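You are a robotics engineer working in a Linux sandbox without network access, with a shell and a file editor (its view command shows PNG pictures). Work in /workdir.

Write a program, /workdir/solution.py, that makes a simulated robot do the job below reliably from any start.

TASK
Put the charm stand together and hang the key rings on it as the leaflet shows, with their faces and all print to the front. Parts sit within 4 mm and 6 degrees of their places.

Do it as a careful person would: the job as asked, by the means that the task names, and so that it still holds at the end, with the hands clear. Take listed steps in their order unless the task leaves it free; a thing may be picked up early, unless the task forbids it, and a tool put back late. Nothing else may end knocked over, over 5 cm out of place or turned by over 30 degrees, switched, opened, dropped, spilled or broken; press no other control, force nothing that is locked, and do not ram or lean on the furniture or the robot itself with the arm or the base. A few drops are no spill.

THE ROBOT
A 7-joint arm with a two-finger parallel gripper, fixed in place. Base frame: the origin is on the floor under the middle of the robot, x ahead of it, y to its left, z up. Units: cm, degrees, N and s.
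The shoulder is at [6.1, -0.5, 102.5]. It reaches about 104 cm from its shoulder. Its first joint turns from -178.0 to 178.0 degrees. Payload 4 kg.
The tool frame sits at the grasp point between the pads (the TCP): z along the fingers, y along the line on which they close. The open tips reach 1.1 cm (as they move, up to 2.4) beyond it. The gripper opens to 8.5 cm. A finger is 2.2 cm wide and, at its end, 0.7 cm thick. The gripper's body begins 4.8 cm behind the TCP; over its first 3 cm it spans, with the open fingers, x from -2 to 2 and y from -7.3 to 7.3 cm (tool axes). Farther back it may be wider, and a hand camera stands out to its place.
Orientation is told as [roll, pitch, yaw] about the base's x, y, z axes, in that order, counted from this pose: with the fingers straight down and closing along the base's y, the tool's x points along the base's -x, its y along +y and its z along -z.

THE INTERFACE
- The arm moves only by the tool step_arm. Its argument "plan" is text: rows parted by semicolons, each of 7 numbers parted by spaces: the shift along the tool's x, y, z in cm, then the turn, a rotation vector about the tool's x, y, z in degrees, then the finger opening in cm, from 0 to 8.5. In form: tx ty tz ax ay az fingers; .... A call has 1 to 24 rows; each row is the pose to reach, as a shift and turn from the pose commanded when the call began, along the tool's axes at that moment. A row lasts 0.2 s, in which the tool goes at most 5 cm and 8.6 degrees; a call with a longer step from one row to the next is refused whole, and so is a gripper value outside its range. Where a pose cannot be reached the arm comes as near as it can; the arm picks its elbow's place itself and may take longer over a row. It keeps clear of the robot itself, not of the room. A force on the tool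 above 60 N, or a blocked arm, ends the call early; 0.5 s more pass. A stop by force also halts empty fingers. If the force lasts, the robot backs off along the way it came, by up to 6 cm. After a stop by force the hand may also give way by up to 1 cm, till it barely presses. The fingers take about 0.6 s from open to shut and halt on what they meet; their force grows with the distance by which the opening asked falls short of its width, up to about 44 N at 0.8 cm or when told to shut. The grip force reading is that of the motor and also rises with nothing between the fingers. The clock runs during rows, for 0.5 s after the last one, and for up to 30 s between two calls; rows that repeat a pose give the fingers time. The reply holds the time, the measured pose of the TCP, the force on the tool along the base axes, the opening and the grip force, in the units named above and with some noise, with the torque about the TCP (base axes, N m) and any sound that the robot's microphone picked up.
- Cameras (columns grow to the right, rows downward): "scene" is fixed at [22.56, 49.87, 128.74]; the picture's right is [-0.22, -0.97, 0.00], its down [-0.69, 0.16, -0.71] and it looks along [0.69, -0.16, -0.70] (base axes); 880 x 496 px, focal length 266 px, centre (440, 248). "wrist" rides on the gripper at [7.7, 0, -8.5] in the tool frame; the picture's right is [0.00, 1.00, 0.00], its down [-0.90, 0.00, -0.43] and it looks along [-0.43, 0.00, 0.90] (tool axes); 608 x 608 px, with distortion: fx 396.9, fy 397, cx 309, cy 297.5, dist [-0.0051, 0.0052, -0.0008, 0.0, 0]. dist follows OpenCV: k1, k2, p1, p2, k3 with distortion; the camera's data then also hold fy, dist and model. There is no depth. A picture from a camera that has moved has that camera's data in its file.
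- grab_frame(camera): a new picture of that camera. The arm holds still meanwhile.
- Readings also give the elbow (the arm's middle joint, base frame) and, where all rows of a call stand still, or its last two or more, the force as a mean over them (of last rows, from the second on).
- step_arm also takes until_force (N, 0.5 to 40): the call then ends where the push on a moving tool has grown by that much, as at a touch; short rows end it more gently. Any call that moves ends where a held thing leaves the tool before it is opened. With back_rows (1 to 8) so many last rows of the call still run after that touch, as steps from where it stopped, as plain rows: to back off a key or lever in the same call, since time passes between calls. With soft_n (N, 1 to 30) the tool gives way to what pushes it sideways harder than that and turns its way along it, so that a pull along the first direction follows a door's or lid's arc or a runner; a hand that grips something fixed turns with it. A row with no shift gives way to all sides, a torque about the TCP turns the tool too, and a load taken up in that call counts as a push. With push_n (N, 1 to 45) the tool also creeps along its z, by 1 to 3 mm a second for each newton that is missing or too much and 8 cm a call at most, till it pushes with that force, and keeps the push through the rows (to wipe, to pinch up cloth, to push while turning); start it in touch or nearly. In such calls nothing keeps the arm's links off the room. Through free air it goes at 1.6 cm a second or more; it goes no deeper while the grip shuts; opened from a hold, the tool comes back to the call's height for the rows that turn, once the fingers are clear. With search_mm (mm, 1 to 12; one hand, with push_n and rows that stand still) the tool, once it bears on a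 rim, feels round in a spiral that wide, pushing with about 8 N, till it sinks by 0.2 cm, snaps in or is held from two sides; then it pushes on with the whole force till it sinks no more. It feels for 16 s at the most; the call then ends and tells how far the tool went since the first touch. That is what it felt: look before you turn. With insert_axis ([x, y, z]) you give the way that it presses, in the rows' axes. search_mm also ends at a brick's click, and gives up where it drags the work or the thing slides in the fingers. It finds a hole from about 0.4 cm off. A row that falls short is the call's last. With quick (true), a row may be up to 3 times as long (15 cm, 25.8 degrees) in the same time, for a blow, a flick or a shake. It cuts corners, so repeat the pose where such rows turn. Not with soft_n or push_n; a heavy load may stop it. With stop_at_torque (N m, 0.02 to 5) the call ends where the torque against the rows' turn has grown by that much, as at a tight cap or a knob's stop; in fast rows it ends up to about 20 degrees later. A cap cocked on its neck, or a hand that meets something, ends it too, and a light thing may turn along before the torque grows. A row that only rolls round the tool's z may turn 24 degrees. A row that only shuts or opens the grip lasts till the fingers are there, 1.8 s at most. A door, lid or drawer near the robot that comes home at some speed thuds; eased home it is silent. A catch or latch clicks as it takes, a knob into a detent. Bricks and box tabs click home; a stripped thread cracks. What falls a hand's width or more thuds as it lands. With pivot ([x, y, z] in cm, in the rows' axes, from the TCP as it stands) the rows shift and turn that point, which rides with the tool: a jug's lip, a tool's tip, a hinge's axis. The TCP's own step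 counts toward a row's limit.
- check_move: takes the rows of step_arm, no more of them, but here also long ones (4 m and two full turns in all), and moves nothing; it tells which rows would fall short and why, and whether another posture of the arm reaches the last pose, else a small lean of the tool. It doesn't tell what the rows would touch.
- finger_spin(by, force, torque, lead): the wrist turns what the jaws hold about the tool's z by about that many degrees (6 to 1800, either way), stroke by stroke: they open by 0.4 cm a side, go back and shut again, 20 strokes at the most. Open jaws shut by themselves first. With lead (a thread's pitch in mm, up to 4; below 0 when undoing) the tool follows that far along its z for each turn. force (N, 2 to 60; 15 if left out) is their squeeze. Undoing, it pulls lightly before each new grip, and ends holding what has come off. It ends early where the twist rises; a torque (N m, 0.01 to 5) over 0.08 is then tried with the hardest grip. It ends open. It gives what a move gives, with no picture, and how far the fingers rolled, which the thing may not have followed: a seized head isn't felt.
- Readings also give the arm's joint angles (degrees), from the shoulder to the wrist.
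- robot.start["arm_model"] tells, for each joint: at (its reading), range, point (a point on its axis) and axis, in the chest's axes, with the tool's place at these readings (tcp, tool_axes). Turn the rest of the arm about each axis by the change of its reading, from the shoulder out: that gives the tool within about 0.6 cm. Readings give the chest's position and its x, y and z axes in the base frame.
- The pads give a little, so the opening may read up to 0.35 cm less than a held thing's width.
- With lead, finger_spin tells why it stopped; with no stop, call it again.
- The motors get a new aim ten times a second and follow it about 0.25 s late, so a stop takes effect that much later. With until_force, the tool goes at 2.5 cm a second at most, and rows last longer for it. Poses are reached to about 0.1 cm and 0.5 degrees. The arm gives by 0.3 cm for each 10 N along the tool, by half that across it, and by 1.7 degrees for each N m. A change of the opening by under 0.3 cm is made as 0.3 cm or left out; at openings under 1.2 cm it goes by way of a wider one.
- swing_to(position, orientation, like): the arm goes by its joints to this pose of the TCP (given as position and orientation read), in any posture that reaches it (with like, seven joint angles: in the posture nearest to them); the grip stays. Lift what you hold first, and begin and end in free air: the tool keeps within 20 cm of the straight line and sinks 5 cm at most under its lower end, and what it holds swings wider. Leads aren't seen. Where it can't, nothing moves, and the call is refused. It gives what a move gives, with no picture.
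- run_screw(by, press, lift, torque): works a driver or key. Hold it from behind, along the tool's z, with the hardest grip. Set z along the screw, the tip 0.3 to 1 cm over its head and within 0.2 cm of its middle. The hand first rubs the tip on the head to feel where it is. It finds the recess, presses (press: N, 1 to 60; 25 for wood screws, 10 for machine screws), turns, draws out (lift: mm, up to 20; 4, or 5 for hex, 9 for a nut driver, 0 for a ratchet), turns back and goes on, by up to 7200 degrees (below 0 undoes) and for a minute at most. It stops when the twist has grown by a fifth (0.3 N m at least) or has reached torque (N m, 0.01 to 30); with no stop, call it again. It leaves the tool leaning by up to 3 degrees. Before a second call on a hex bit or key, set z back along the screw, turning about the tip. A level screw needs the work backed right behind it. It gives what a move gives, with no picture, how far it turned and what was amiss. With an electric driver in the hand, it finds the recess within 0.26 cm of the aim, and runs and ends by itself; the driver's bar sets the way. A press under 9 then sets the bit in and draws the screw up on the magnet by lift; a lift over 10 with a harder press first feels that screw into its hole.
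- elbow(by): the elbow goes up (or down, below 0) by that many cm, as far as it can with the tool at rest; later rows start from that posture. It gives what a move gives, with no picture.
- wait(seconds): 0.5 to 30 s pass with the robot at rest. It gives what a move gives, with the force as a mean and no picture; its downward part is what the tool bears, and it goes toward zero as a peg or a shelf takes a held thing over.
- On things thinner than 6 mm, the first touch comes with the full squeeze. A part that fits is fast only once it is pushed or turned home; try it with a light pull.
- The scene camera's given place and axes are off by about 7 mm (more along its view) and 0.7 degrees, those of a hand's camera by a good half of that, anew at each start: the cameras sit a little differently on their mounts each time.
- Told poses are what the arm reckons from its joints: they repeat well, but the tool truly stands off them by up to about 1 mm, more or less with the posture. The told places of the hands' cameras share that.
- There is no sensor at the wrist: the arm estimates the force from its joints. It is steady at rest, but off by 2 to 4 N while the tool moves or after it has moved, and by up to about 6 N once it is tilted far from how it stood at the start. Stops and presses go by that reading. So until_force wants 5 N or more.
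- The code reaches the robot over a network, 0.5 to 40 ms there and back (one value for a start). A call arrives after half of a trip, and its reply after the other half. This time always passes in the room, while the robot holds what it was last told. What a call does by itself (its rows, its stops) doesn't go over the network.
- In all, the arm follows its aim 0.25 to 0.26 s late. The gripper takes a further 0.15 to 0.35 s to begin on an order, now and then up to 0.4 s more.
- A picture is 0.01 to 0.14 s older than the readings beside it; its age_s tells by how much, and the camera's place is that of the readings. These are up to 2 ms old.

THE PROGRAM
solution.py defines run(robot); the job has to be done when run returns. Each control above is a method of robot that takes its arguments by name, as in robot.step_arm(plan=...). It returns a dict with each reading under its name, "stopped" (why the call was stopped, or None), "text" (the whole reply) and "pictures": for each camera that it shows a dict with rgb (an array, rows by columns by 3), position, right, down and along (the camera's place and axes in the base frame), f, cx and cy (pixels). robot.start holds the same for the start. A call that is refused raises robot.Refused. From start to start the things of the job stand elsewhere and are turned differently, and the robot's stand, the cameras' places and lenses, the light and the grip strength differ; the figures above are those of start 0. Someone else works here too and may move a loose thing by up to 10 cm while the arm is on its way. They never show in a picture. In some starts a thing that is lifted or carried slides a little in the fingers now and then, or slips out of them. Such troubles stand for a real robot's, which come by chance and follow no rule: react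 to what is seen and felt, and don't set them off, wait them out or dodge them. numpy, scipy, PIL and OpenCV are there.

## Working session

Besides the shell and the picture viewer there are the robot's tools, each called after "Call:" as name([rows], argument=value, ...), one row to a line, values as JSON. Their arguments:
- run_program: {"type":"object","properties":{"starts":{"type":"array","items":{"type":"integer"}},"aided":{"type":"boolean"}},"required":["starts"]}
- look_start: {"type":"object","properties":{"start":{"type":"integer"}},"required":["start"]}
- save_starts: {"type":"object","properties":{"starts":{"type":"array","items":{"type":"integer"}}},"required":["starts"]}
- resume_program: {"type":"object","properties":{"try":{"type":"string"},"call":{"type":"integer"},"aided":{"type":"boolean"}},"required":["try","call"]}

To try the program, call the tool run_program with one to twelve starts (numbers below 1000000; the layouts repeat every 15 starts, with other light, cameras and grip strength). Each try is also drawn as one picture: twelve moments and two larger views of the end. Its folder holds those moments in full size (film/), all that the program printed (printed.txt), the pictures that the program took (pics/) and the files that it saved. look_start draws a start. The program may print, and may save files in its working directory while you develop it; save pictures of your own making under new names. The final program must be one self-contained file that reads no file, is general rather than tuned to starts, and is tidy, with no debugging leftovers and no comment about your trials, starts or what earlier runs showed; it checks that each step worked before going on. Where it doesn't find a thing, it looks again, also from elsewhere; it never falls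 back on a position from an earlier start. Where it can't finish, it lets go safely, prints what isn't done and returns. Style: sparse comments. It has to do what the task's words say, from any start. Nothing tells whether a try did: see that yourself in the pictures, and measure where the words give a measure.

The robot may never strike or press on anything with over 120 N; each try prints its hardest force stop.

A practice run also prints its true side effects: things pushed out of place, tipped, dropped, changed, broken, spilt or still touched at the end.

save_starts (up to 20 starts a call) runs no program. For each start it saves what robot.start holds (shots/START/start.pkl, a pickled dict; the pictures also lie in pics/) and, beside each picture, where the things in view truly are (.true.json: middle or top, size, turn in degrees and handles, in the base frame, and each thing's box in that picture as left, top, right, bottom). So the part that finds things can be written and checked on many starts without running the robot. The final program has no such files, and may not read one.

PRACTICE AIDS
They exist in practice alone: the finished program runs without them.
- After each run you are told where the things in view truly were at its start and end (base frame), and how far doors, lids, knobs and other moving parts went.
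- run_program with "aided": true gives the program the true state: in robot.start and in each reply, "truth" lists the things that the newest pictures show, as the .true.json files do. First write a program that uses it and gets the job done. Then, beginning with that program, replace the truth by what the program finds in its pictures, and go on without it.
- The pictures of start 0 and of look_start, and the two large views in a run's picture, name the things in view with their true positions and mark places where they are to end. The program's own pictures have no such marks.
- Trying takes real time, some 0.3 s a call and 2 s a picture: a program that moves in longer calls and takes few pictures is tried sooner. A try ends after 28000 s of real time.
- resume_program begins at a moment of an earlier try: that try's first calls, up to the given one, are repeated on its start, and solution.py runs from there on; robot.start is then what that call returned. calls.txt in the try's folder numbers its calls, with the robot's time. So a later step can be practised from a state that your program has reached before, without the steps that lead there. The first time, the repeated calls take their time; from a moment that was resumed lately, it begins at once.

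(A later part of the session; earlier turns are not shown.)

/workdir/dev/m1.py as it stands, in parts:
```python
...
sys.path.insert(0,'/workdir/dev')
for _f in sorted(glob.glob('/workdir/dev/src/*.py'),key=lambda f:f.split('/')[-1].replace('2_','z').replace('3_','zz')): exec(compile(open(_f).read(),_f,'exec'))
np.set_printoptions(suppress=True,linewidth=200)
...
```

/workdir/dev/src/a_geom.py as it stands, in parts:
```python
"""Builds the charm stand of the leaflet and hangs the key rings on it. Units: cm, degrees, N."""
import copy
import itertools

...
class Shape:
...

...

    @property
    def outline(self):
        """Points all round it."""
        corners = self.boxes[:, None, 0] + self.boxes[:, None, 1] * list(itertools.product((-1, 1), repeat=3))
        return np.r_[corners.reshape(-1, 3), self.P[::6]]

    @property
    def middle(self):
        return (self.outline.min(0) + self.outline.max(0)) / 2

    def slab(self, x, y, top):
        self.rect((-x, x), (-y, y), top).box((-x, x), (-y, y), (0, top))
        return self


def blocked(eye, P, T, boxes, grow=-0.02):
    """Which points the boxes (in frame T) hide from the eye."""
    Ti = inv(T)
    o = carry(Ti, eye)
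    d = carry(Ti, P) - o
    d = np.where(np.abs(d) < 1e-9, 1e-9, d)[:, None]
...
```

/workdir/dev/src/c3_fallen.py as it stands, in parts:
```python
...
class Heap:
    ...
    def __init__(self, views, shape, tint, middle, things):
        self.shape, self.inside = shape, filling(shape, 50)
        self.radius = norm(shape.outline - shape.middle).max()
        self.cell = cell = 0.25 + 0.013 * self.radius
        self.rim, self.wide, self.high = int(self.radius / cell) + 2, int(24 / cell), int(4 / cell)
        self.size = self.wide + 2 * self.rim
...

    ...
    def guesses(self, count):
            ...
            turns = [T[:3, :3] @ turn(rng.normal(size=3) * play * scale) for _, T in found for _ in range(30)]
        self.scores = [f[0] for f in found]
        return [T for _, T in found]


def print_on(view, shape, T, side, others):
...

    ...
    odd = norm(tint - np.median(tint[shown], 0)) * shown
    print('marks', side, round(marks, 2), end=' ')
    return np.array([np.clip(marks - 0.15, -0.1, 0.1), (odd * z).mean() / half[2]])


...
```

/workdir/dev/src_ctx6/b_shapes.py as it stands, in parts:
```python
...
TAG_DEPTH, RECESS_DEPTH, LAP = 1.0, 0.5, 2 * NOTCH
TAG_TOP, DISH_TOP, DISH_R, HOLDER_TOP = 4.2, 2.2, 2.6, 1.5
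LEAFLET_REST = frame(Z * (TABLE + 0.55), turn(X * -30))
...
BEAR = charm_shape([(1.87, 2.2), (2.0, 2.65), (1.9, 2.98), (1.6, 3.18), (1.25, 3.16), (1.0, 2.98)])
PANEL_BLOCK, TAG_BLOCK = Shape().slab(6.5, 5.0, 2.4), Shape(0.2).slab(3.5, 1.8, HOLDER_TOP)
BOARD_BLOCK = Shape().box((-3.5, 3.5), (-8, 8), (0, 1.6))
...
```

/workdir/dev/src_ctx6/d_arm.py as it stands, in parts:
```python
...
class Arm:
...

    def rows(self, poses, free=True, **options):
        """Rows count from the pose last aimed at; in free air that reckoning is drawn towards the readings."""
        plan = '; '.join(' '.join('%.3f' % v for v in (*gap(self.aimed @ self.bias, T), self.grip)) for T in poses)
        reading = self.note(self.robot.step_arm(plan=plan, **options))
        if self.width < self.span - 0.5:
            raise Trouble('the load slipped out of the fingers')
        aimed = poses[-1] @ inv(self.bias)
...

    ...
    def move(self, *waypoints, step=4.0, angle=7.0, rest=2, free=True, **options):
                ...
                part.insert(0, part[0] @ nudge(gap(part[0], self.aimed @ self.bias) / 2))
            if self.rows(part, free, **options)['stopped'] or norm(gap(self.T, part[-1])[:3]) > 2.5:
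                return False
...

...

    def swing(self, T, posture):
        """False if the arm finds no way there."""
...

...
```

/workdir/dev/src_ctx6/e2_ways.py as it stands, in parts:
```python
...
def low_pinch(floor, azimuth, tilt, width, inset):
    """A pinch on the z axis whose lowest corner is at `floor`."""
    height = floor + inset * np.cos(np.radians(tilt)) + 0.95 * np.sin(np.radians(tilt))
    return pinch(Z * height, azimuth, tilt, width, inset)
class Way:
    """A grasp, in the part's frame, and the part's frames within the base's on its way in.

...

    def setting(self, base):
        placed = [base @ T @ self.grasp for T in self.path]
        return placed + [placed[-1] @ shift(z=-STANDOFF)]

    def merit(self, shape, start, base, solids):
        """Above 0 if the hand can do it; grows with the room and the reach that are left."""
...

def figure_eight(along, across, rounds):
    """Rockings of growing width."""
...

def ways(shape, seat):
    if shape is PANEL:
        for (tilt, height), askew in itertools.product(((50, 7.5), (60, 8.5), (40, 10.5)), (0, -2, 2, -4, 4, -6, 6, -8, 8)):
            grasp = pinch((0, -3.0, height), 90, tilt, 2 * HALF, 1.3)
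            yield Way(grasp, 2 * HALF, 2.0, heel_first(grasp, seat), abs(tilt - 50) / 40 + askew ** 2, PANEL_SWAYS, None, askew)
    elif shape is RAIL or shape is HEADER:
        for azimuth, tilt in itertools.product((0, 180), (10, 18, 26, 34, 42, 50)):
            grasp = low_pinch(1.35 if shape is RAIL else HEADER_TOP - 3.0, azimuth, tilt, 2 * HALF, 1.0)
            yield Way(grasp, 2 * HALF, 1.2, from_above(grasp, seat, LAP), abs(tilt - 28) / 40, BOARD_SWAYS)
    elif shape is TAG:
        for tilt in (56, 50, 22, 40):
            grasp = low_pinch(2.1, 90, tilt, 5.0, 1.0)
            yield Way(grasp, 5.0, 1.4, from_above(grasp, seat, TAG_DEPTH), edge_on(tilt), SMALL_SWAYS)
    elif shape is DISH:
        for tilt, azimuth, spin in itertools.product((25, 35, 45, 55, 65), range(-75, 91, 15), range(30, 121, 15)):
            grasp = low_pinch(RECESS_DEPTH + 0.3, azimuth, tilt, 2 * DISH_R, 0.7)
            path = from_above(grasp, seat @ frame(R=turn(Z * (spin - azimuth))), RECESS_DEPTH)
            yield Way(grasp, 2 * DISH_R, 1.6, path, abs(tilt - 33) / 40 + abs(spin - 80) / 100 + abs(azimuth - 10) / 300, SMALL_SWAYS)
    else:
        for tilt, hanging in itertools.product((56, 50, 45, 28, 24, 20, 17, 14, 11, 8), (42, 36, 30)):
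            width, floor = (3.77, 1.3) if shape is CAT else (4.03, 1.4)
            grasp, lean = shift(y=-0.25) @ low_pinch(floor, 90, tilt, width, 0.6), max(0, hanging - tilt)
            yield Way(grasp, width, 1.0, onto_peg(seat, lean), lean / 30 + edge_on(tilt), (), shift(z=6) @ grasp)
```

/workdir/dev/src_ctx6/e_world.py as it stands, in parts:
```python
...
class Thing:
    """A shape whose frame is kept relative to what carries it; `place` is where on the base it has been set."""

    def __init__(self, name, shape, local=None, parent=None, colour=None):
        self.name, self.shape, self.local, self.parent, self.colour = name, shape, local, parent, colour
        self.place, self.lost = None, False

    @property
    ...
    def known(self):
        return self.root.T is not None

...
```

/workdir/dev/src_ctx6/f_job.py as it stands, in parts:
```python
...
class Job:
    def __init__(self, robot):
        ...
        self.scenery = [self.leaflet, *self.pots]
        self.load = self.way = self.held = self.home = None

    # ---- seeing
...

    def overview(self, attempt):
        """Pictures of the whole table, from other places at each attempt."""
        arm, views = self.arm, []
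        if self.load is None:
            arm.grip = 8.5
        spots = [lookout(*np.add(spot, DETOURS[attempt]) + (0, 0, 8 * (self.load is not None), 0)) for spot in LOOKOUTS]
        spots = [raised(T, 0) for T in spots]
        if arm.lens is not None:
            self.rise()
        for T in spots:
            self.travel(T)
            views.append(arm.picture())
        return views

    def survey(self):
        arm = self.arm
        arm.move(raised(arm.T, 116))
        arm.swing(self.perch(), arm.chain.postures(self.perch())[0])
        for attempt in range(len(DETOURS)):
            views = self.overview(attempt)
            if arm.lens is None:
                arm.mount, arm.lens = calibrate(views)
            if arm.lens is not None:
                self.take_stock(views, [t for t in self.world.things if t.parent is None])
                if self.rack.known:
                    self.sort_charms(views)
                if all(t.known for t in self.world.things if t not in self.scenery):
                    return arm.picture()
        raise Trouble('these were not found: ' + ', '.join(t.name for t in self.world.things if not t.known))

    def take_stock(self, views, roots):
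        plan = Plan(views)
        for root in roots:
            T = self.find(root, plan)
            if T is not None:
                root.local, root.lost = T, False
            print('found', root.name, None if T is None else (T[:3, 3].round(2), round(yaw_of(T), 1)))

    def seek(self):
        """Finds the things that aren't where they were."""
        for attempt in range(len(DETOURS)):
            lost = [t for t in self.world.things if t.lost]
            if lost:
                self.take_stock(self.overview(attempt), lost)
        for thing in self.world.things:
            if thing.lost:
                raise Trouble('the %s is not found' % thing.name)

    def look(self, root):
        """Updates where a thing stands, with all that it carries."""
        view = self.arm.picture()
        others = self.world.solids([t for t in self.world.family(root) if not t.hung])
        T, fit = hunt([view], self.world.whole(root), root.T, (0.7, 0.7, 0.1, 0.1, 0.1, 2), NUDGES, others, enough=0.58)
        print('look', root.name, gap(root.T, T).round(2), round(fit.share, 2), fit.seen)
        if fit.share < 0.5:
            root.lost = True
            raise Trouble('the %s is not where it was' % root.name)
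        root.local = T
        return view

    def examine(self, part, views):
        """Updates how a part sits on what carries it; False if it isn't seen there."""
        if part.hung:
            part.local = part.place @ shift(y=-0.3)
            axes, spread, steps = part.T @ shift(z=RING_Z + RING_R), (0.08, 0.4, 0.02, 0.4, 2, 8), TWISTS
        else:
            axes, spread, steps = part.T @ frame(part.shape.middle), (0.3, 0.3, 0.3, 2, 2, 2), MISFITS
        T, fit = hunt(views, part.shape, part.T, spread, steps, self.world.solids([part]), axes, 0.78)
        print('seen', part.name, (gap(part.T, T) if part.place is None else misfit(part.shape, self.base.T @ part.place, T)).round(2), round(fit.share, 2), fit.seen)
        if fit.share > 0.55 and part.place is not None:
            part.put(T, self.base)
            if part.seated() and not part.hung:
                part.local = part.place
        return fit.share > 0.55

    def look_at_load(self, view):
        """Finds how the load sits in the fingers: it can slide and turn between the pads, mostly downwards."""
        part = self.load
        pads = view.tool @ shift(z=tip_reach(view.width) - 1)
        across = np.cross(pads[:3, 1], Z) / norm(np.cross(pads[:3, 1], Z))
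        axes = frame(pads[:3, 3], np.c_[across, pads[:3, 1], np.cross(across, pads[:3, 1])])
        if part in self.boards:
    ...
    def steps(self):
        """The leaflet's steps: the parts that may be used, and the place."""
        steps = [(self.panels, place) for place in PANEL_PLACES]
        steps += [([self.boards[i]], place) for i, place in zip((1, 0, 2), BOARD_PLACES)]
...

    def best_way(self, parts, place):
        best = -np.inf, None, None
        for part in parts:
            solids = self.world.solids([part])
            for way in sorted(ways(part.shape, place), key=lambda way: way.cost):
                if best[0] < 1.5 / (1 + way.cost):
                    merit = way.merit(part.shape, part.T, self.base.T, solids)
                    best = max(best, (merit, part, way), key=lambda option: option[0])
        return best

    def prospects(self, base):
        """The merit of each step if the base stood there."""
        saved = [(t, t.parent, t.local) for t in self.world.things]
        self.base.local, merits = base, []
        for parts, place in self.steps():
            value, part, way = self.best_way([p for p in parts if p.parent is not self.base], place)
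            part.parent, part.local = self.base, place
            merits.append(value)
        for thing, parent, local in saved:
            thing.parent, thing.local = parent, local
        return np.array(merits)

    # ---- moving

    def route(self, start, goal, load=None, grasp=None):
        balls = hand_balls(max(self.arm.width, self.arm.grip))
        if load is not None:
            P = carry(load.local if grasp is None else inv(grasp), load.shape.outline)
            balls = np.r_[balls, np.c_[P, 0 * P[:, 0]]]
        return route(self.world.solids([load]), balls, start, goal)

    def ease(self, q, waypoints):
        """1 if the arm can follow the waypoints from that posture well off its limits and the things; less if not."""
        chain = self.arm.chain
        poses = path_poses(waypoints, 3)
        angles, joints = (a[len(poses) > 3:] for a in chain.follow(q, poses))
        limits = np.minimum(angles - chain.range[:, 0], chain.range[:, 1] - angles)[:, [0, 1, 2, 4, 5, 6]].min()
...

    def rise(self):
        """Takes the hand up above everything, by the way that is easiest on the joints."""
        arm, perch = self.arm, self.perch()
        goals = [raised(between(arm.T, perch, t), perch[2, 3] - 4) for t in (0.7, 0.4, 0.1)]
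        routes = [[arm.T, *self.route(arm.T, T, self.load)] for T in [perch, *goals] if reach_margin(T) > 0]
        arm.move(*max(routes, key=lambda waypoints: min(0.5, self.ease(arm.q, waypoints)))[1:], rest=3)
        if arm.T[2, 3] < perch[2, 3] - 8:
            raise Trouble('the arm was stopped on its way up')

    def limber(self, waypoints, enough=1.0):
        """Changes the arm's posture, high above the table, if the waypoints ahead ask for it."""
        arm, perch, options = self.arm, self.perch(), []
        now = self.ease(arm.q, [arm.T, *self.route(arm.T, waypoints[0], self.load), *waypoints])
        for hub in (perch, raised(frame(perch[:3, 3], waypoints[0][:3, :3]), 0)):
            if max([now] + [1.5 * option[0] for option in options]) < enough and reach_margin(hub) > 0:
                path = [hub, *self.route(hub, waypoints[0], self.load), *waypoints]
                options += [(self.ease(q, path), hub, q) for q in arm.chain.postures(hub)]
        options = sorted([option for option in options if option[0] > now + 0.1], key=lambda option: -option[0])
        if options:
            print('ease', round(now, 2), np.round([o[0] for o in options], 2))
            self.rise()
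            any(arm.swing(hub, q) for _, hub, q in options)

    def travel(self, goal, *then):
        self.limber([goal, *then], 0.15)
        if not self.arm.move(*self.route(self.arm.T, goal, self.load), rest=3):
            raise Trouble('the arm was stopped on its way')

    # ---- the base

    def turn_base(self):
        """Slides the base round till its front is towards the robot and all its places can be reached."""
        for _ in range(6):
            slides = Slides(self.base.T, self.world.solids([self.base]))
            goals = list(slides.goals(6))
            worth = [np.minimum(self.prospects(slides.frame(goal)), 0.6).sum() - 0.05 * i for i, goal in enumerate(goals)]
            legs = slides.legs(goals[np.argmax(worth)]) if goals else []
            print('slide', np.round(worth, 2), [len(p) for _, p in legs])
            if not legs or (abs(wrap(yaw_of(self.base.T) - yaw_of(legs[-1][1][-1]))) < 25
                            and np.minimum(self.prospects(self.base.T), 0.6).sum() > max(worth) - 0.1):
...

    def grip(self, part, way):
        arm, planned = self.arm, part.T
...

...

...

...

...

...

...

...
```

```bash
cd /workdir; python3 - <<'E'
def edit(f,*pairs):
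    s=open('dev/src/'+f).read()
    for a,b in zip(pairs[::2],pairs[1::2]):
        assert s.count(a)==1,(f,a,s.count(a)); s=s.replace(a,b)
    open('dev/src/'+f,'w').write(s)
open('dev/ed.py','w').write('''def edit(f,*pairs):
    s=open('/workdir/dev/src/'+f).read()
    for a,b in zip(pairs[::2],pairs[1::2]):
        assert s.count(a)==1,(f,a,s.count(a)); s=s.replace(a,b)
    open('/workdir/dev/src/'+f,'w').write(s)
''')
edit('a_geom.py','''    def slab(self''','''    @property
    def radius(self):
        return norm(self.outline - self.middle).max()

    def slab(self''')
edit('c3_fallen.py',"    print('marks', side, round(marks, 2), end=' ')\n","",'marks - 0.15','marks - 0.18',
'''        self.shape, self.inside = shape, filling(shape, 50)
        self.radius = norm(shape.outline - shape.middle).max()
''','''        self.shape, self.inside, self.radius = shape, filling(shape, 50), shape.radius
''','int(24 / cell)','int((22 + self.radius) / cell)',"        self.scores = [f[0] for f in found]\n","")
edit('d_arm.py','''    def rows(self, poses, free=True, **options):
        """Rows count from the pose last aimed at; in free air that reckoning is drawn towards the readings."""
        plan = '; '.join(' '.join('%.3f' % v for v in (*gap(self.aimed @ self.bias, T), self.grip)) for T in poses)
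        reading = self.note(self.robot.step_arm(plan=plan, **options))
        if self.width < self.span - 0.5:
''','''    @property
    def slipped(self):
        return self.width < self.span - 0.5

    def plan(self, poses):
        return '; '.join(' '.join('%.3f' % v for v in (*gap(self.aimed @ self.bias, T), self.grip)) for T in poses)

    def reaches(self, poses):
        """Whether the arm, from its present posture, can go through these poses."""
        picks = np.unique(np.linspace(0, len(poses) - 1, 24).round().astype(int))
        try:
            return 'fall short' not in self.robot.check_move(plan=self.plan([poses[i] for i in picks]))['text']
        except self.robot.Refused:
            return False

    def rows(self, poses, free=True, **options):
        """Rows count from the pose last aimed at; in free air that reckoning is drawn towards the readings."""
        reading = self.note(self.robot.step_arm(plan=self.plan(poses), **options))
        if self.slipped:
''',"or norm(gap(self.T, part[-1])[:3]) > 2.5:","or span([self.T, part[-1]])[-1] > 5:",
'''    def swing(self, T, posture):''','''    def repose(self, T, kind):
        """Swings to T in that kind of posture, if need be by way of a pose in which the wrist is straight."""
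        azimuth = np.clip(bearing(T[:3, 3]), 0, 35)
        straight = aim(SHOULDER * (1, 1, 0) + 64 * heading(azimuth) + 123 * Z, azimuth, 66)
        last = T, self.chain.postures(T)[kind]
        detour = [(straight, self.q), (straight, self.chain.postures(straight)[kind]), last]
        return self.swing(*last) or all(self.swing(*leg) for leg in detour)

    def swing(self, T, posture):''')
edit('e_world.py','''    """A shape whose frame is kept relative to what carries it; `place` is where on the base it has been set."""
''','''    """A shape whose frame is kept relative to what carries it; `place` is where on the base it has been set.

    A part that is `lost` may lie as in one of the `hints`; `missed` lists the grasps that have failed on it."""
''',"self.place, self.lost = None, False\n","self.place, self.lost, self.fallen, self.tint = None, False, False, None\n        self.hints, self.missed = [], []\n",
"return self.root.T is not None","return self.root.T is not None and not (self.lost and self.hints)")
edit('e2_ways.py',"0.95 * np.sin(np.radians(tilt))","0.95 * abs(np.sin(np.radians(tilt)))",
"and the part's frames within the base's on its way in.","and the part's frames on its way in, within that of the site where it is set.",
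'''    def setting(self, base):
        placed = [base @ T @ self.grasp for T in self.path]''','''    def setting(self, site):
        placed = [site @ T @ self.grasp for T in self.path]''')
s=open('dev/src/e2_ways.py').read()
a=s.index("    def merit("); b=s.index("def figure_eight")
s=s[:a]+'''    def room_to_take(self, shape, start, solids):
        """The least of the room and the reach that are left; below 0 if the hand can't do it."""
        taking, wide = self.taking(start), hand_balls(self.opening)
        reach = min(map(reach_margin, taking))
        own = (box_distance(carry(self.grasp, BODY_BALLS[:, :3]), np.eye(4), shape.boxes) - BODY_BALLS[:, 3]).min()
        if reach < 0 or own < 0.3:
            return min(reach, own - 0.3) - 0.3
        return min(1.5, reach, clearance(solids, wide[PAD_BALLS:], taking).min(),
                   clearance(solids, wide[:PAD_BALLS], taking).min() * 8 + 1)

    def room_to_set(self, site, solids):
        setting = self.setting(site)
        reach = min(map(reach_margin, setting))
        if reach < 0:
            return reach - 0.3
        return min(1.5, reach, clearance(solids, hand_balls(self.width + 0.4)[PAD_BALLS:], setting).min())

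    def merit(self, room):
        return room if room < 0 else room / (1 + self.cost)


'''+s[b:]
a=s.index("def ways(shape, seat):")
s=s[:a]+'''def ways(shape, seat):
    """Ways for a part that stands upright."""
    if shape is PANEL:
        for (tilt, height), askew in itertools.product(((50, 7.5), (60, 8.5), (40, 10.5)), range(-8, 9, 2)):
            grasp, cost = pinch((0, -3.0, height), 90, tilt, 2 * HALF, 1.3), abs(tilt - 50) / 40 + askew ** 2
            yield Way(grasp, 2 * HALF, 2.0, heel_first(grasp, seat), cost, PANEL_SWAYS, None, askew)
    elif shape in (RAIL, HEADER):
        floors = (1.35, 1.8) if shape is RAIL else (HEADER_TOP - 3.0, HEADER_TOP - 2.1)
        for azimuth, tilt, floor in itertools.product((0, 180), (10, 18, 26, 34, 42, 50), floors):
            grasp, cost = low_pinch(floor, azimuth, tilt, 2 * HALF, 1.0), abs(tilt - 28) / 40 + 3 * (floor > floors[0])
            yield Way(grasp, 2 * HALF, 1.2, from_above(grasp, seat, LAP), cost, BOARD_SWAYS)
    elif shape is TAG:
        for tilt in (56, 50, 22, 40):
            grasp = low_pinch(2.1, 90, tilt, 5.0, 1.0)
            yield Way(grasp, 5.0, 1.4, from_above(grasp, seat, TAG_DEPTH), edge_on(tilt), SMALL_SWAYS)
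    elif shape is DISH:
        for tilt, azimuth, spin in itertools.product((25, 35, 45, 55, 65), range(-75, 91, 15), range(30, 121, 15)):
            grasp = low_pinch(RECESS_DEPTH + 0.3, azimuth, tilt, 2 * DISH_R, 0.7)
            path = from_above(grasp, seat @ frame(R=turn(Z * (spin - azimuth))), RECESS_DEPTH)
            cost = abs(tilt - 33) / 40 + abs(spin - 80) / 100 + abs(azimuth - 10) / 300
            yield Way(grasp, 2 * DISH_R, 1.6, path, cost, SMALL_SWAYS)
    else:
        for tilt, hanging in itertools.product((56, 50, 45, 28, 24, 20, 17, 14, 11, 8), (42, 36, 30)):
            width, floor = (3.77, 1.3) if shape is CAT else (4.03, 1.4)
            grasp, lean = shift(y=-0.25) @ low_pinch(floor, 90, tilt, width, 0.6), max(0, hanging - tilt)
            yield Way(grasp, width, 1.0, onto_peg(seat, lean), lean / 30 + edge_on(tilt), (), shift(z=6) @ grasp)


# ---------------------------------------------------------------- ways for a part that has fallen

def axes_of(y, z):
    return np.c_[np.cross(y, z), y, z]


def pinch_sites(shape):
    """Where the finger tips may go: the deepest point, the line of closing, the side they come from, and the width."""
    for side in (-1, 1):
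        if shape is PANEL:
            yield from [((-side * HALF, 2.2, z), Y, side * X, 6.0) for z in (15.0, 18.0)]
        elif shape in (RAIL, HEADER):
            top = 2 * shape.middle[2]
            for x in (0, -5, 5, -9.5, 9.5):
                yield (x, -side * HALF, top / 2), Z, side * Y, top
                yield (x, 0, top / 2 + side * (top / 2 - 1.8)), Y, side * Z, 2 * HALF
        elif shape is DISH:
            yield from [(Z * (0.8 if side > 0 else DISH_TOP), heading(a), side * Z, 2 * DISH_R) for a in range(0, 180, 30)]
        elif shape is TAG:
            yield (0, -side * 0.15, 2.7), X, side * Y, 5.0
        else:
            yield (0, -side * 0.39, 1.7), X, side * Y, 3.82


def holds(shape):
    """Grasps for a part that lies anyhow, each with its width, the play of the open fingers and a cost."""
    for point, closing, side, width in pinch_sites(shape):
        lever = abs(point[0]) if shape in (RAIL, HEADER) else 0.3 * point[2] if shape is PANEL else 0
        for azimuth, lean in itertools.product((0, 180), (-45, -30, -15, 0, 15, 25, 35, 45, 55)):
            grasp = frame(point, axes_of(closing, side)) @ low_pinch(0.08, azimuth, lean, width, 0.7)
            yield grasp, width, min(1.3, 8.5 - width), abs(lean) / 60 + lever / 4


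def ways_from_flat(shape, seat):
    """Ways that take a part by its edges as it lies, straight to its seat."""
    for grasp, width, play, cost in holds(shape):
        from_front = grasp[1, 2] > 0 and grasp[2, 2] < 0 and grasp[2, 0] < 0
        if shape is PANEL and grasp[2, 2] <= 0:
            yield Way(grasp, width, play, heel_first(grasp, seat), cost, PANEL_SWAYS)
        elif shape is TAG and from_front:
            yield Way(grasp, width, play, from_above(grasp, seat, TAG_DEPTH), cost, SMALL_SWAYS)
        elif shape in (CAT, BEAR) and from_front:
            yield Way(grasp, width, play, onto_peg(seat, 0), cost + abs(grasp[1, 2] - 0.8))


def rests(shape):
    """Frames in which a part is let go so that it comes to lie better, and how it then lies; the best come first.

    Panels go on the base, rails and the header on top of the panels, small parts on the panels' holder."""
    if shape is PANEL:
        yield [(frame((9.5, 0, BASE_TOP + HALF), axes_of(side * Y, -X)),) * 2 for side in (-1, 1)]
    elif shape in (RAIL, HEADER):
        y, z = (1.0, 0.0) if shape is RAIL else (1.7, RAIL_TOP - LAP)
        middle = (0.9, SLOT_Y + y, BASE_TOP - TAB + PANEL_TOP + HALF + z)
        for top in (-Y, Y):
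            yield [(frame(middle, axes_of(side * Z, top)) @ shift(z=-shape.middle[2]),) * 2 for side in (-1, 1)]
    else:
        def tipped(spin, tilt, yaw):
            T = frame(R=turn(Z * yaw)) @ frame(2.5 * Y * (shape is not DISH), turn(X * tilt) @ turn(Z * spin))
            return shift(z=PANEL_BLOCK_TOP - carry(T, shape.outline)[:, 2].min()) @ T

        if shape is DISH:
            yield [(tipped(spin, 0, 0),) * 2 for spin in range(0, 360, 30)]
            yield [(tipped(spin, -50, 0), tipped(spin, 0, 0)) for spin in range(0, 360, 30)]
        else:
            for spin, tilt in ((180, 90), (180, 60), (180, 35), (180, 22), (0, 90)):
                yield [(tipped(spin, tilt, yaw), tipped(spin, 90, yaw)) for yaw in (0, -30, 30)]
'''
open('dev/src/e2_ways.py','w').write(s)
edit('b_shapes.py',"TAG_TOP, DISH_TOP, DISH_R, HOLDER_TOP = 4.2, 2.2, 2.6, 1.5","TAG_TOP, DISH_TOP, DISH_R, HOLDER_TOP, PANEL_BLOCK_TOP = 4.2, 2.2, 2.6, 1.5, 2.4","slab(6.5, 5.0, 2.4)","slab(6.5, 5.0, PANEL_BLOCK_TOP)")

edit('f_job.py',
"        self.load = self.way = self.held = self.home = None\n",
"        self.sites = [self.base, self.panel_block, self.board_block, self.tag_block, self.rack]\n        self.parts = [*self.panels, *self.boards, *self.dishes, self.tag, *self.charms]\n        self.load = self.way = self.held = self.home = None\n")
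s=open('dev/src/f_job.py').read()
def between(a,b,new):
    global s
    i=s.index(a); k=s.index(b,i); s=s[:i]+new+s[k:]
between("    def overview(","    def take_stock(",'''    def overview(self, attempt):
        """Pictures of the whole table, from other places at each attempt."""
        arm, views = self.arm, []
        if self.load is None:
            arm.grip = 8.5
        self.rise()
        arm.repose(self.perch(), 0)
        for spot in np.add(LOOKOUTS, DETOURS[attempt]) + np.multiply((0, 8, 8, 0), self.load is not None):
            self.travel(raised(lookout(*spot), 0))
            views.append(arm.picture())
        return views

    def close_views(self, middle, distance):
        """Pictures from three sides that show the most of what lies round `middle`."""
        solids, options, chosen = self.world.solids(), [], []
        around = middle + steps_grid(x=(-5, 0, 5), y=(-5, 0, 5), z=[1])[:, :3]
        for side, tilt, d in itertools.product(range(-45, 46, 15), (20, 35, 50, 65, 80), (distance, distance - 5)):
            back = -aim(middle, bearing(middle) + side, tilt)[:3, :3] @ LENS[:3, :3] @ (0, -0.2, 0.98)
            T = aim_eye(middle + d * back, bearing(middle) + side, tilt)
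            if reach_margin(T) > 1 and clearance(solids, hand_balls(8.5), [T])[0] > 3:
                hidden = np.any([blocked(middle + d * back, around, *solid) for solid in solids], 0).mean()
                options.append((hidden + abs(side) / 500 + tilt / 300 + (d < distance) / 20, back, T))
        for _ in range(min(3, len(options))):
            chosen.append(min(options, key=lambda o: o[0] - min([0.5] + [norm(o[1] - c[1]) for c in chosen])))
        self.arm.grip, views = 8.5, []
        for _, _, T in sorted(chosen, key=lambda c: bearing(c[2][:3, 3])):
            self.travel(T)
            views.append(self.arm.picture())
        return views

    def survey(self):
        arm = self.arm
        arm.move(raised(arm.T, 116))
        for attempt in range(len(DETOURS)):
            views = self.overview(attempt)
            if arm.lens is None:
                arm.mount, arm.lens = calibrate(views)
            if arm.lens is not None:
                self.take_stock(views, [t for t in self.world.things if t.parent is None])
                if all(t.known for t in self.sites + self.parts):
                    self.sort_charms(views)
                    for part in self.parts:
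                        part.tint = np.median([tint_of(v, part.shape, part.T, self.world.solids([part])) for v in views], 0)
                    return arm.picture()
        raise Trouble('these were not found: ' + ', '.join(t.name for t in self.sites + self.dishes if not t.known))

''')
between("    def seek(","    def examine(",'''    def seek(self):
        """Finds the things that aren't where they were; a holder that isn't found has lost its parts."""
        for attempt in range(len(DETOURS)):
            lost = [site for site in self.sites if site.lost]
            if lost:
                self.take_stock(self.overview(attempt), lost)
        if self.base.lost:
            raise Trouble('the base is not found')
        for part in self.parts:
            if part.parent in self.sites and part.parent.lost:
                self.lose(part)
        for site in self.sites:
            site.lost = False
        for part in self.parts:
            if part.lost and self.load is None:
                self.locate(part)

    def whereabouts(self, part):
        """Places to look for a part: where it was last, under that, and wherever else its colour shows."""
        middle = carry(part.T, part.shape.middle)
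        if not part.fallen and middle[2] > TABLE + 8:
            yield middle
        yield np.r_[middle[:2], TABLE + 1]
        plan, radius = Plan(self.overview(0)), part.shape.radius
        like = plan.mean(TABLE + 1, lambda v, uv: v.sample(uv, likeness(v, part.tint, radius / 2)))
        like = cv2.blur(like, (int(radius / plan.cell),) * 2) * (np.abs(norm(plan.grid - SHOULDER[:2]) - 66) < 28)
        for thing in self.parts:
            if thing.known:
                like *= box_distance(np.dstack([plan.grid, 0 * like + thing.T[2, 3]]), thing.T, thing.shape.boxes) > 2
        for _, xy in plan.peaks(like, 4, 14):
            yield np.r_[xy, TABLE + 1]

    def locate(self, part):
        shape, world = part.shape, self.world
        for middle in self.whereabouts(part):
            views = self.close_views(middle, 24 + shape.radius)
            if not views:
                continue
            for site in self.sites:
                if norm((site.T[:3, 3] - middle)[:2]) < 22 and len(world.whole(site).P):
                    T, fit = settle(views, world.whole(site), site.T, others=world.solids(world.family(site)))
                    site.local = T if fit.share > 0.5 else site.local
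            T = find_fallen(views, shape, part.tint, middle, [t for t in world.things if t.known], part.hints)
            if T is not None:
                part.local = T @ frame(R=turn(Z * -yaw_of(T) * T[2, 2] * (shape is DISH)))
                print('located', part.name, carry(T, shape.middle).round(1), 'axes up', T[2, :3].round(2))
                part.lost, part.hints = False, []
                return
        part.lost, part.local = False, None
        raise Trouble('the %s is not found' % part.name)

    def lose(self, part, *hints):
        part.put(part.T)
        part.place, part.lost, part.hints, part.missed = None, True, [*hints, part.T], []

    def look(self, root):
        """Updates where a thing stands, with all that it carries."""
        view = self.arm.picture()
        others = self.world.solids([t for t in self.world.family(root) if not t.hung])
        axes = frame(carry(root.T, root.shape.middle * (root in self.parts)))
        T, fit = hunt([view], self.world.whole(root), root.T, (0.7, 0.7, 0.1, 0.1, 0.1, 2), NUDGES, others, axes, 0.58)
        print('look', root.name, gap(root.T, T).round(2), round(fit.share, 2), fit.seen)
        if fit.share < (0.3 if span([root.T, T])[-1] < 0.7 else 0.5):
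            root.lost = True
            if root in self.parts:
                self.lose(root)
            raise Trouble('the %s is not where it was' % root.name)
        root.local = T
        return view

''')
s=s.replace('''        across = np.cross(pads[:3, 1], Z) / norm(np.cross(pads[:3, 1], Z))
''','''        across = np.cross(pads[:3, 1], Z - 0.01 * pads[:3, 2])
        across /= norm(across)
''')
s=s.replace("steps = [(self.panels, place) for place in PANEL_PLACES]","steps = [(self.panels, place) for place in PANEL_PLACES[::-1]]")
between("    def best_way(","    def prospects(",'''    def best_way(self, parts, place):
        """The merit, the part and the way; the merit is below 0 if the hand can't do it."""
        best = -np.inf, None, None
        for part in parts:
            solids, options = self.world.solids([part]), list(ways(part.shape, place))
            if part.parent is None:
                options += ways_from_flat(part.shape, place)
            for way in sorted(options, key=lambda way: way.cost):
                if best[0] < way.merit(1.5):
                    room = way.room_to_take(part.shape, part.T, solids) - 2 * self.has_failed(part, way)
                    if best[0] < way.merit(room):
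                        room = min(room, way.room_to_set(self.base.T, solids))
                        best = max(best, (way.merit(room), part, way), key=lambda option: option[0])
        return best

    @staticmethod
    def has_failed(part, way):
        return sum(np.allclose(way.take, take) for take in part.missed) > (part.parent is not None)

    def best_rest(self, part, site):
        """A way to lay a part down better on that site, and how it will lie there."""
        solids, shape = self.world.solids([part]), part.shape
        takes = [(hold, Way(*hold[:3], [], 0)) for hold in holds(shape)]
        takes = [(hold, way.room_to_take(shape, part.T, solids)) for hold, way in takes if not self.has_failed(part, way)]
        for choice in rests(shape):
            options = []
            for (loose, lying), ((grasp, width, play, cost), room) in itertools.product(choice, takes):
                if room > 0 and span([site.T @ lying, part.T])[-1] > 8:
                    way = Way(grasp, width, play, from_above(grasp, loose, 1), cost)
                    options.append((way.merit(min(room, way.room_to_set(site.T, solids))), way, lying))
            print('rest', len(options), max([o[0] for o in options] + [-9]))
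            if any(merit > 0.03 for merit, _, _ in options):
                return max(options, key=lambda option: option[0])[1:]
        raise Trouble('the %s lies where the hand cannot take it' % part.name)

''')
between("    def rise(","    # ---- the base",'''    def rise(self):
        """Takes the hand up above everything, by the way that is easiest on the joints."""
        arm, perch = self.arm, self.perch()
        if arm.T[2, 3] < perch[2, 3] - 2:
            goals = [raised(between(arm.T, perch, t), perch[2, 3] - 1) for t in (0.7, 0.4, 0.1)]
            routes = [[arm.T, *self.route(arm.T, T, self.load)] for T in [perch, *goals] if reach_margin(T) > 0]
            best = max(routes, key=lambda way: min(0.5, self.ease(arm.q, way)) + 9 * arm.reaches(path_poses(way, 3)))
            arm.move(*best[1:], rest=3)
        if arm.T[2, 3] < perch[2, 3] - 8:
            raise Trouble('the arm was stopped on its way up')

    def limber(self, waypoints, enough=1.0):
        """Changes the arm's posture, high above the table, if the waypoints ahead ask for it."""
        arm, perch, options = self.arm, self.perch(), []

        def ahead(T):
            return [T, *self.route(T, waypoints[0], self.load), *waypoints]

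        path = ahead(arm.T)
        now = self.ease(arm.q, path) if arm.reaches(path_poses(path, 3)) else -0.3
        for hub in (perch, raised(frame(perch[:3, 3], waypoints[0][:3, :3]), 0)):
            if max([now] + [1.5 * option[0] for option in options]) < enough and reach_margin(hub) > 0:
                path, postures = ahead(hub), arm.chain.postures(hub)
                options += [(self.ease(q, path) - 0.15 * (q[5] < 0), hub, kind) for kind, q in enumerate(postures)]
        options = sorted([option for option in options if option[0] > now + 0.1], key=lambda option: -option[0])
        if now < 0 or options:
            print('ease', round(now, 2), np.round([o[0] for o in options[:5]], 2))
        for _, hub, kind in options[:5]:
            self.rise()
            if arm.repose(hub, kind) and arm.reaches(path_poses(ahead(arm.T), 3)):
                return
            print('! posture')

    def travel(self, goal, *then):
        self.limber([goal, *then], 0.15)
        if not self.arm.move(*self.route(self.arm.T, goal, self.load), rest=3):
            raise Trouble('the arm was stopped on its way')

''')
between("    def grip(","    def lift(",'''    def grip(self, part, way):
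        arm, planned = self.arm, part.T
        arm.grip = way.opening
        part.missed.append(way.take)
        self.travel(part.T @ way.standoff, *way.taking(part.T))
        view = self.look(part.root)
        if norm(gap(planned, part.T)[:3]) > 1:
            part.missed.pop()
            raise Trouble('the %s has moved' % part.name)
        standoff, _, take, _ = way.taking(part.T)
        arm.move(standoff, take, step=1.5, until_force=12)
        reached = span([arm.T, take])[-1] < 0.8
        if reached:
            arm.fingers(0)
        if not reached or abs(arm.width - way.width) > 0.45:
            arm.fingers(way.opening)
            arm.move(standoff, step=1.5)
            missed = part.missed
            if part.parent is None or not self.examine(part, [view, arm.picture()]):
                self.lose(part)
            part.missed = missed
            raise Trouble('the %s was not gripped' % part.name)
        d = gap(np.eye(4), inv(arm.T) @ part.T @ way.take)
        print('held', d.round(2), arm.width)
        self.home, part.tint = part.T, tint_of(view, part.shape, part.T, self.world.solids([part]))
        part.parent, part.local, part.place, part.missed = arm, nudge(d * (1, 0, 1, 0, 1, 0)) @ inv(way.grasp), None, []
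        self.load, self.held, self.way, arm.span = part, part.local, way, arm.width

    def take(self, part, way, site):
        taking, setting = way.taking(part.T), way.setting(site.T)
        self.limber([*taking, *self.route(taking[-1], setting[0], part, way.grasp), *setting])
        self.grip(part, way)
        self.lift()

''')
between("    def holding(","    def sight(",'''    def holding(self, T, site=None):
        """The tool's frame that brings the load to T in the frame of a site, by default the base."""
        return (site or self.base).T @ T @ inv(self.load.local)

''')
between("    def lose(self, part):","    def check(",'''    def lay_anew(self, part):
        """Lays a fallen part down where, and so that, it is better to take."""
        arm, site = self.arm, self.base if part in self.panels + self.boards else self.panel_block
        way, lying = self.best_rest(part, site)
        print('RELAY', part.name, way.width, carry(way.grasp, Z * 2).round(1), way.grasp[:3, 2].round(2), lying[:3, 1:3].T.round(1).tolist())
        self.take(part, way, site)
        self.travel(*[self.holding(T, site) for T in way.path])
        self.look_at_load(self.look(site))
        arm.move(*[self.holding(T, site) for T in way.path[1:3]], step=1.0, until_force=10)
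        arm.move(self.holding(way.path[-1], site), step=0.5, until_force=6)
        self.release(site, lying)
        self.lose(part)
        part.fallen = False
        self.locate(part)

    def fetch(self, parts, place):
        """Takes one of the parts, a fallen one first, in a way that suits the place."""
        for _ in range(5):
            free = [p for p in parts if p.place is None and p.known]
            if not free:
                raise Trouble('there is no %s for it' % parts[0].name)
            merit, part, way = self.best_way([p for p in free if p.fallen] or free, place)
            print('STEP', part.name, round(merit, 2), 'tilt', round(np.degrees(np.arccos(-way.grasp[2, 2]))), way.width)
            if merit > 0.03 or part.parent is not None:
                return self.take(part, way, self.base)
            self.lay_anew(part)
        raise Trouble('the %s does not come to lie right' % part.name)

    def assemble(self, parts, place):
        """One step of the leaflet."""
        part = next((p for p in parts if p.place is place), None)
        again = part is not None
        if again:
            _, part, way = self.best_way([part], place)
            self.grip(part, way)
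            self.insert(part, way)
        else:
            if self.load is None:
                self.fetch(parts, place)
            part = self.load
            self.deliver(part, self.way)
        part.place, part.fallen = place, False
        self.release(self.base, place)
        self.check(part, self.look(self.base))
        if not (part.hung or part.seated(0.7 if again else 0.4)):
            raise Trouble('the %s is not quite in its place' % part.name)

''')
s=s[:s.index("    def persist(")]+'''    def let_go(self):
        """Sets the load down where it came from or, failing that, on what lies below."""
        arm, part = self.arm, self.load
        try:
            self.travel(shift(z=4) @ self.home @ inv(part.local))
        except Trouble as trouble:
            print('On the way back,', trouble)
        if not arm.slipped:
            arm.move(shift(z=TABLE - carry(part.T, part.shape.outline)[:, 2].min()) @ arm.T, step=0.6, until_force=6)
        self.release(None, part.T)
        self.lose(part, self.home)

    def persist(self, step, *args):
        """Does a step; where it goes wrong, looks for what is lost and tries again. False if it stays undone."""
        arm = self.arm
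        for attempt in range(7):
            try:
                self.seek()
                step(*args)
                return True
            except (Trouble, arm.robot.Refused) as trouble:
                print('TROUBLE', trouble)
            if arm.slipped:
                part, self.load, arm.span = self.load, None, 0
                print('! DROP', part.name, part.T[:3, 3].round(1))
                part.fallen = True
                self.lose(part, self.home)
                arm.move(arm.T @ shift(z=-5), shift(z=5) @ arm.T @ shift(z=-5), step=1.5, until_force=15)
            elif self.load is not None and (attempt % 3 == 0 < attempt or not self.way.final):
                self.let_go()
        return False

    def build(self):
        self.survey()
        self.persist(self.turn_base)
        for parts, place in self.steps():
            if not self.persist(self.assemble, parts, place) and parts[0].shape in (PANEL, RAIL):
                return
            row = [c for c in self.charms if c.place is not None and c.place[2, 3] == place[2, 3]]
            for charm in sorted(row, key=lambda c: c.place[0, 3]) if len(row) == len(PEGS) else ():
                self.persist(self.straighten, charm)

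    def report(self):
        undone = [parts[0].name for parts, place in self.steps()
                  if not any(p.place is place and p.seated(0.5) for p in parts)]
        print('Not in place: ' + ', '.join(undone) if undone else 'The stand is built and the key rings are hung.')


def run(robot):
    job = Job(robot)
    for stage in (job.build, job.rise):
        try:
            stage()
        except (Trouble, robot.Refused) as trouble:
            print('Stopped:', trouble)
    job.report()
'''
s=s.replace("or not self.way.final):","or self.way.path[-1] is self.rest):")
open('dev/src/f_job.py','w').write(s)
E
grep -n "self.rest\|self.home" dev/src/f_job.py
```

```text
36:        self.load = self.way = self.held = self.home = None
410:        self.home, part.tint = part.T, tint_of(view, part.shape, part.T, self.world.solids([part]))
571:            self.travel(shift(z=4) @ self.home @ inv(part.local))
577:        self.lose(part, self.home)
593:                self.lose(part, self.home)
595:            elif self.load is not None and (attempt % 3 == 0 < attempt or self.way.path[-1] is self.rest):
```

```bash
cd /workdir; python3 - <<'E'
exec(open('dev/ed.py').read())
edit('f_job.py',"or self.way.path[-1] is self.rest):","or self.laying):",
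"        self.load = self.way = self.held = self.home = None\n","        self.load, self.way, self.held, self.home, self.laying = None, None, None, None, False\n",
'''    def take(self, part, way, site):
        taking, setting = way.taking(part.T), way.setting(site.T)
''','''    def take(self, part, way, site, laying=False):
        taking, setting, self.laying = way.taking(part.T), way.setting(site.T), laying
''',"        self.take(part, way, site)\n","        way.release = way.opening\n        self.take(part, way, site, laying=True)\n",
'''        arm, part = self.arm, self.load
        try:
            self.travel(shift(z=4) @ self.home @ inv(part.local))
        except Trouble as trouble:
            print('On the way back,', trouble)
        if not arm.slipped:
            arm.move(shift(z=TABLE - carry(part.T, part.shape.outline)[:, 2].min()) @ arm.T, step=0.6, until_force=6)
''','''        arm, part = self.arm, self.load
        if part is None:
            return
        with contextlib.suppress(Trouble):
            self.travel(shift(z=4) @ self.home @ inv(part.local))
        with contextlib.suppress(Trouble):
            arm.move(shift(z=TABLE - carry(part.T, part.shape.outline)[:, 2].min()) @ arm.T, step=0.6, until_force=6)
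''',"elif self.load is not None and (attempt % 3 == 0 < attempt or self.laying):","elif attempt in (3, 6) or self.laying:",
"(job.build, job.rise)","(job.build, job.let_go, job.rise)",
'''    def straighten(self, charm):''','''    def straighten(self, charm, place):''',
'''        arm, place, depth = self.arm, charm.place, -0.08
''','''        arm, depth = self.arm, -0.08
        if not charm.hung:
            self.assemble([charm], place)
''',"self.persist(self.straighten, charm)","self.persist(self.straighten, charm, charm.place)")
edit('a_geom.py',"import copy\n","import contextlib\nimport copy\n")
E
cat > dev/x11.py <<'E'
# DEV: whole job with injected drops. DROPS(n) -> steps to drop at, LAST = last step
def inject(j,which,rows):
    rng=np.random.default_rng(int(abs(LOG.start['pictures']['scene']['position'][0]*1000))); st=dict(load=None,left=None,done=set()); which=which(rng)
    class R:
        def __getattr__(s,n): return getattr(LOG,n)
        def step_arm(s,plan,**o):
            if j.load is not st['load']:
                st['load']=j.load; st['left']=None
                if j.load is not None and j.k not in st['done'] and j.k in which: st['done'].add(j.k); st['left']=int(rng.integers(*rows))
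            R_=plan.split('; ')
            if st['left'] is not None:
                if st['left']<len(R_):
                    k=min(st['left'],19); st['left']=None; w='%.2f'%min(8.5,j.arm.span+1.0)
                    R_=R_[:k]+[' '.join(r.split()[:6]+[w]) for r in (R_[k:]+R_[-1:]*4)[:4]]
                    LOG.step_arm(plan='; '.join(R_)); print('! INJECT',j.load.name)
                    return LOG.step_arm(plan='0 0 0 0 0 0 0')
                st['left']-=len(R_)
            return LOG.step_arm(plan=plan,**o)
    j.arm.robot=R()
class End(BaseException): pass
_init,_persist,_locate=Job.__init__,Job.persist,Job.locate
def init(j,robot):
    global J; _init(j,robot); J=j; j.k=-1; j.n=0; inject(j,DROPS,ROWS)
def persist(j,step,*args):
    if step.__name__=='assemble':
        j.k+=1
        if j.k>LAST: raise End()
    return _persist(j,step,*args)
def locate(j,part):
    _locate(j,part); j.extra=(j.world.things.index(part),part.T[:3,3]); save(j,'L%d'%j.n); j.n+=1
Job.__init__,Job.persist,Job.locate=init,persist,locate
_job=run
def run(robot):
    import traceback
    try: _job(robot); print('DONE')
    except End: J.rise(); print('DONE')
    except Exception: print('! CRASH',traceback.format_exc()[-900:])
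    finally: save(J,'end'); robot.grab_frame(camera='scene')
E
cat > dev/go.sh <<'E'
#!/bin/bash
# go.sh 'DROPS expr' LAST 'ROWS'
cd /workdir; (cat dev/x11.py; echo "DROPS=lambda rng: $1"; echo "LAST=${2:-99}"; echo "ROWS=${3:-(5,17)}") > /tmp/x.py; python3 dev/build.py /tmp/x.py
E
chmod +x dev/go.sh; dev/go.sh '(2,3,4)' 4; python3 -m pyflakes solution.py 2>&1 | head
```

```text
python3.13: No module named pyflakes
```

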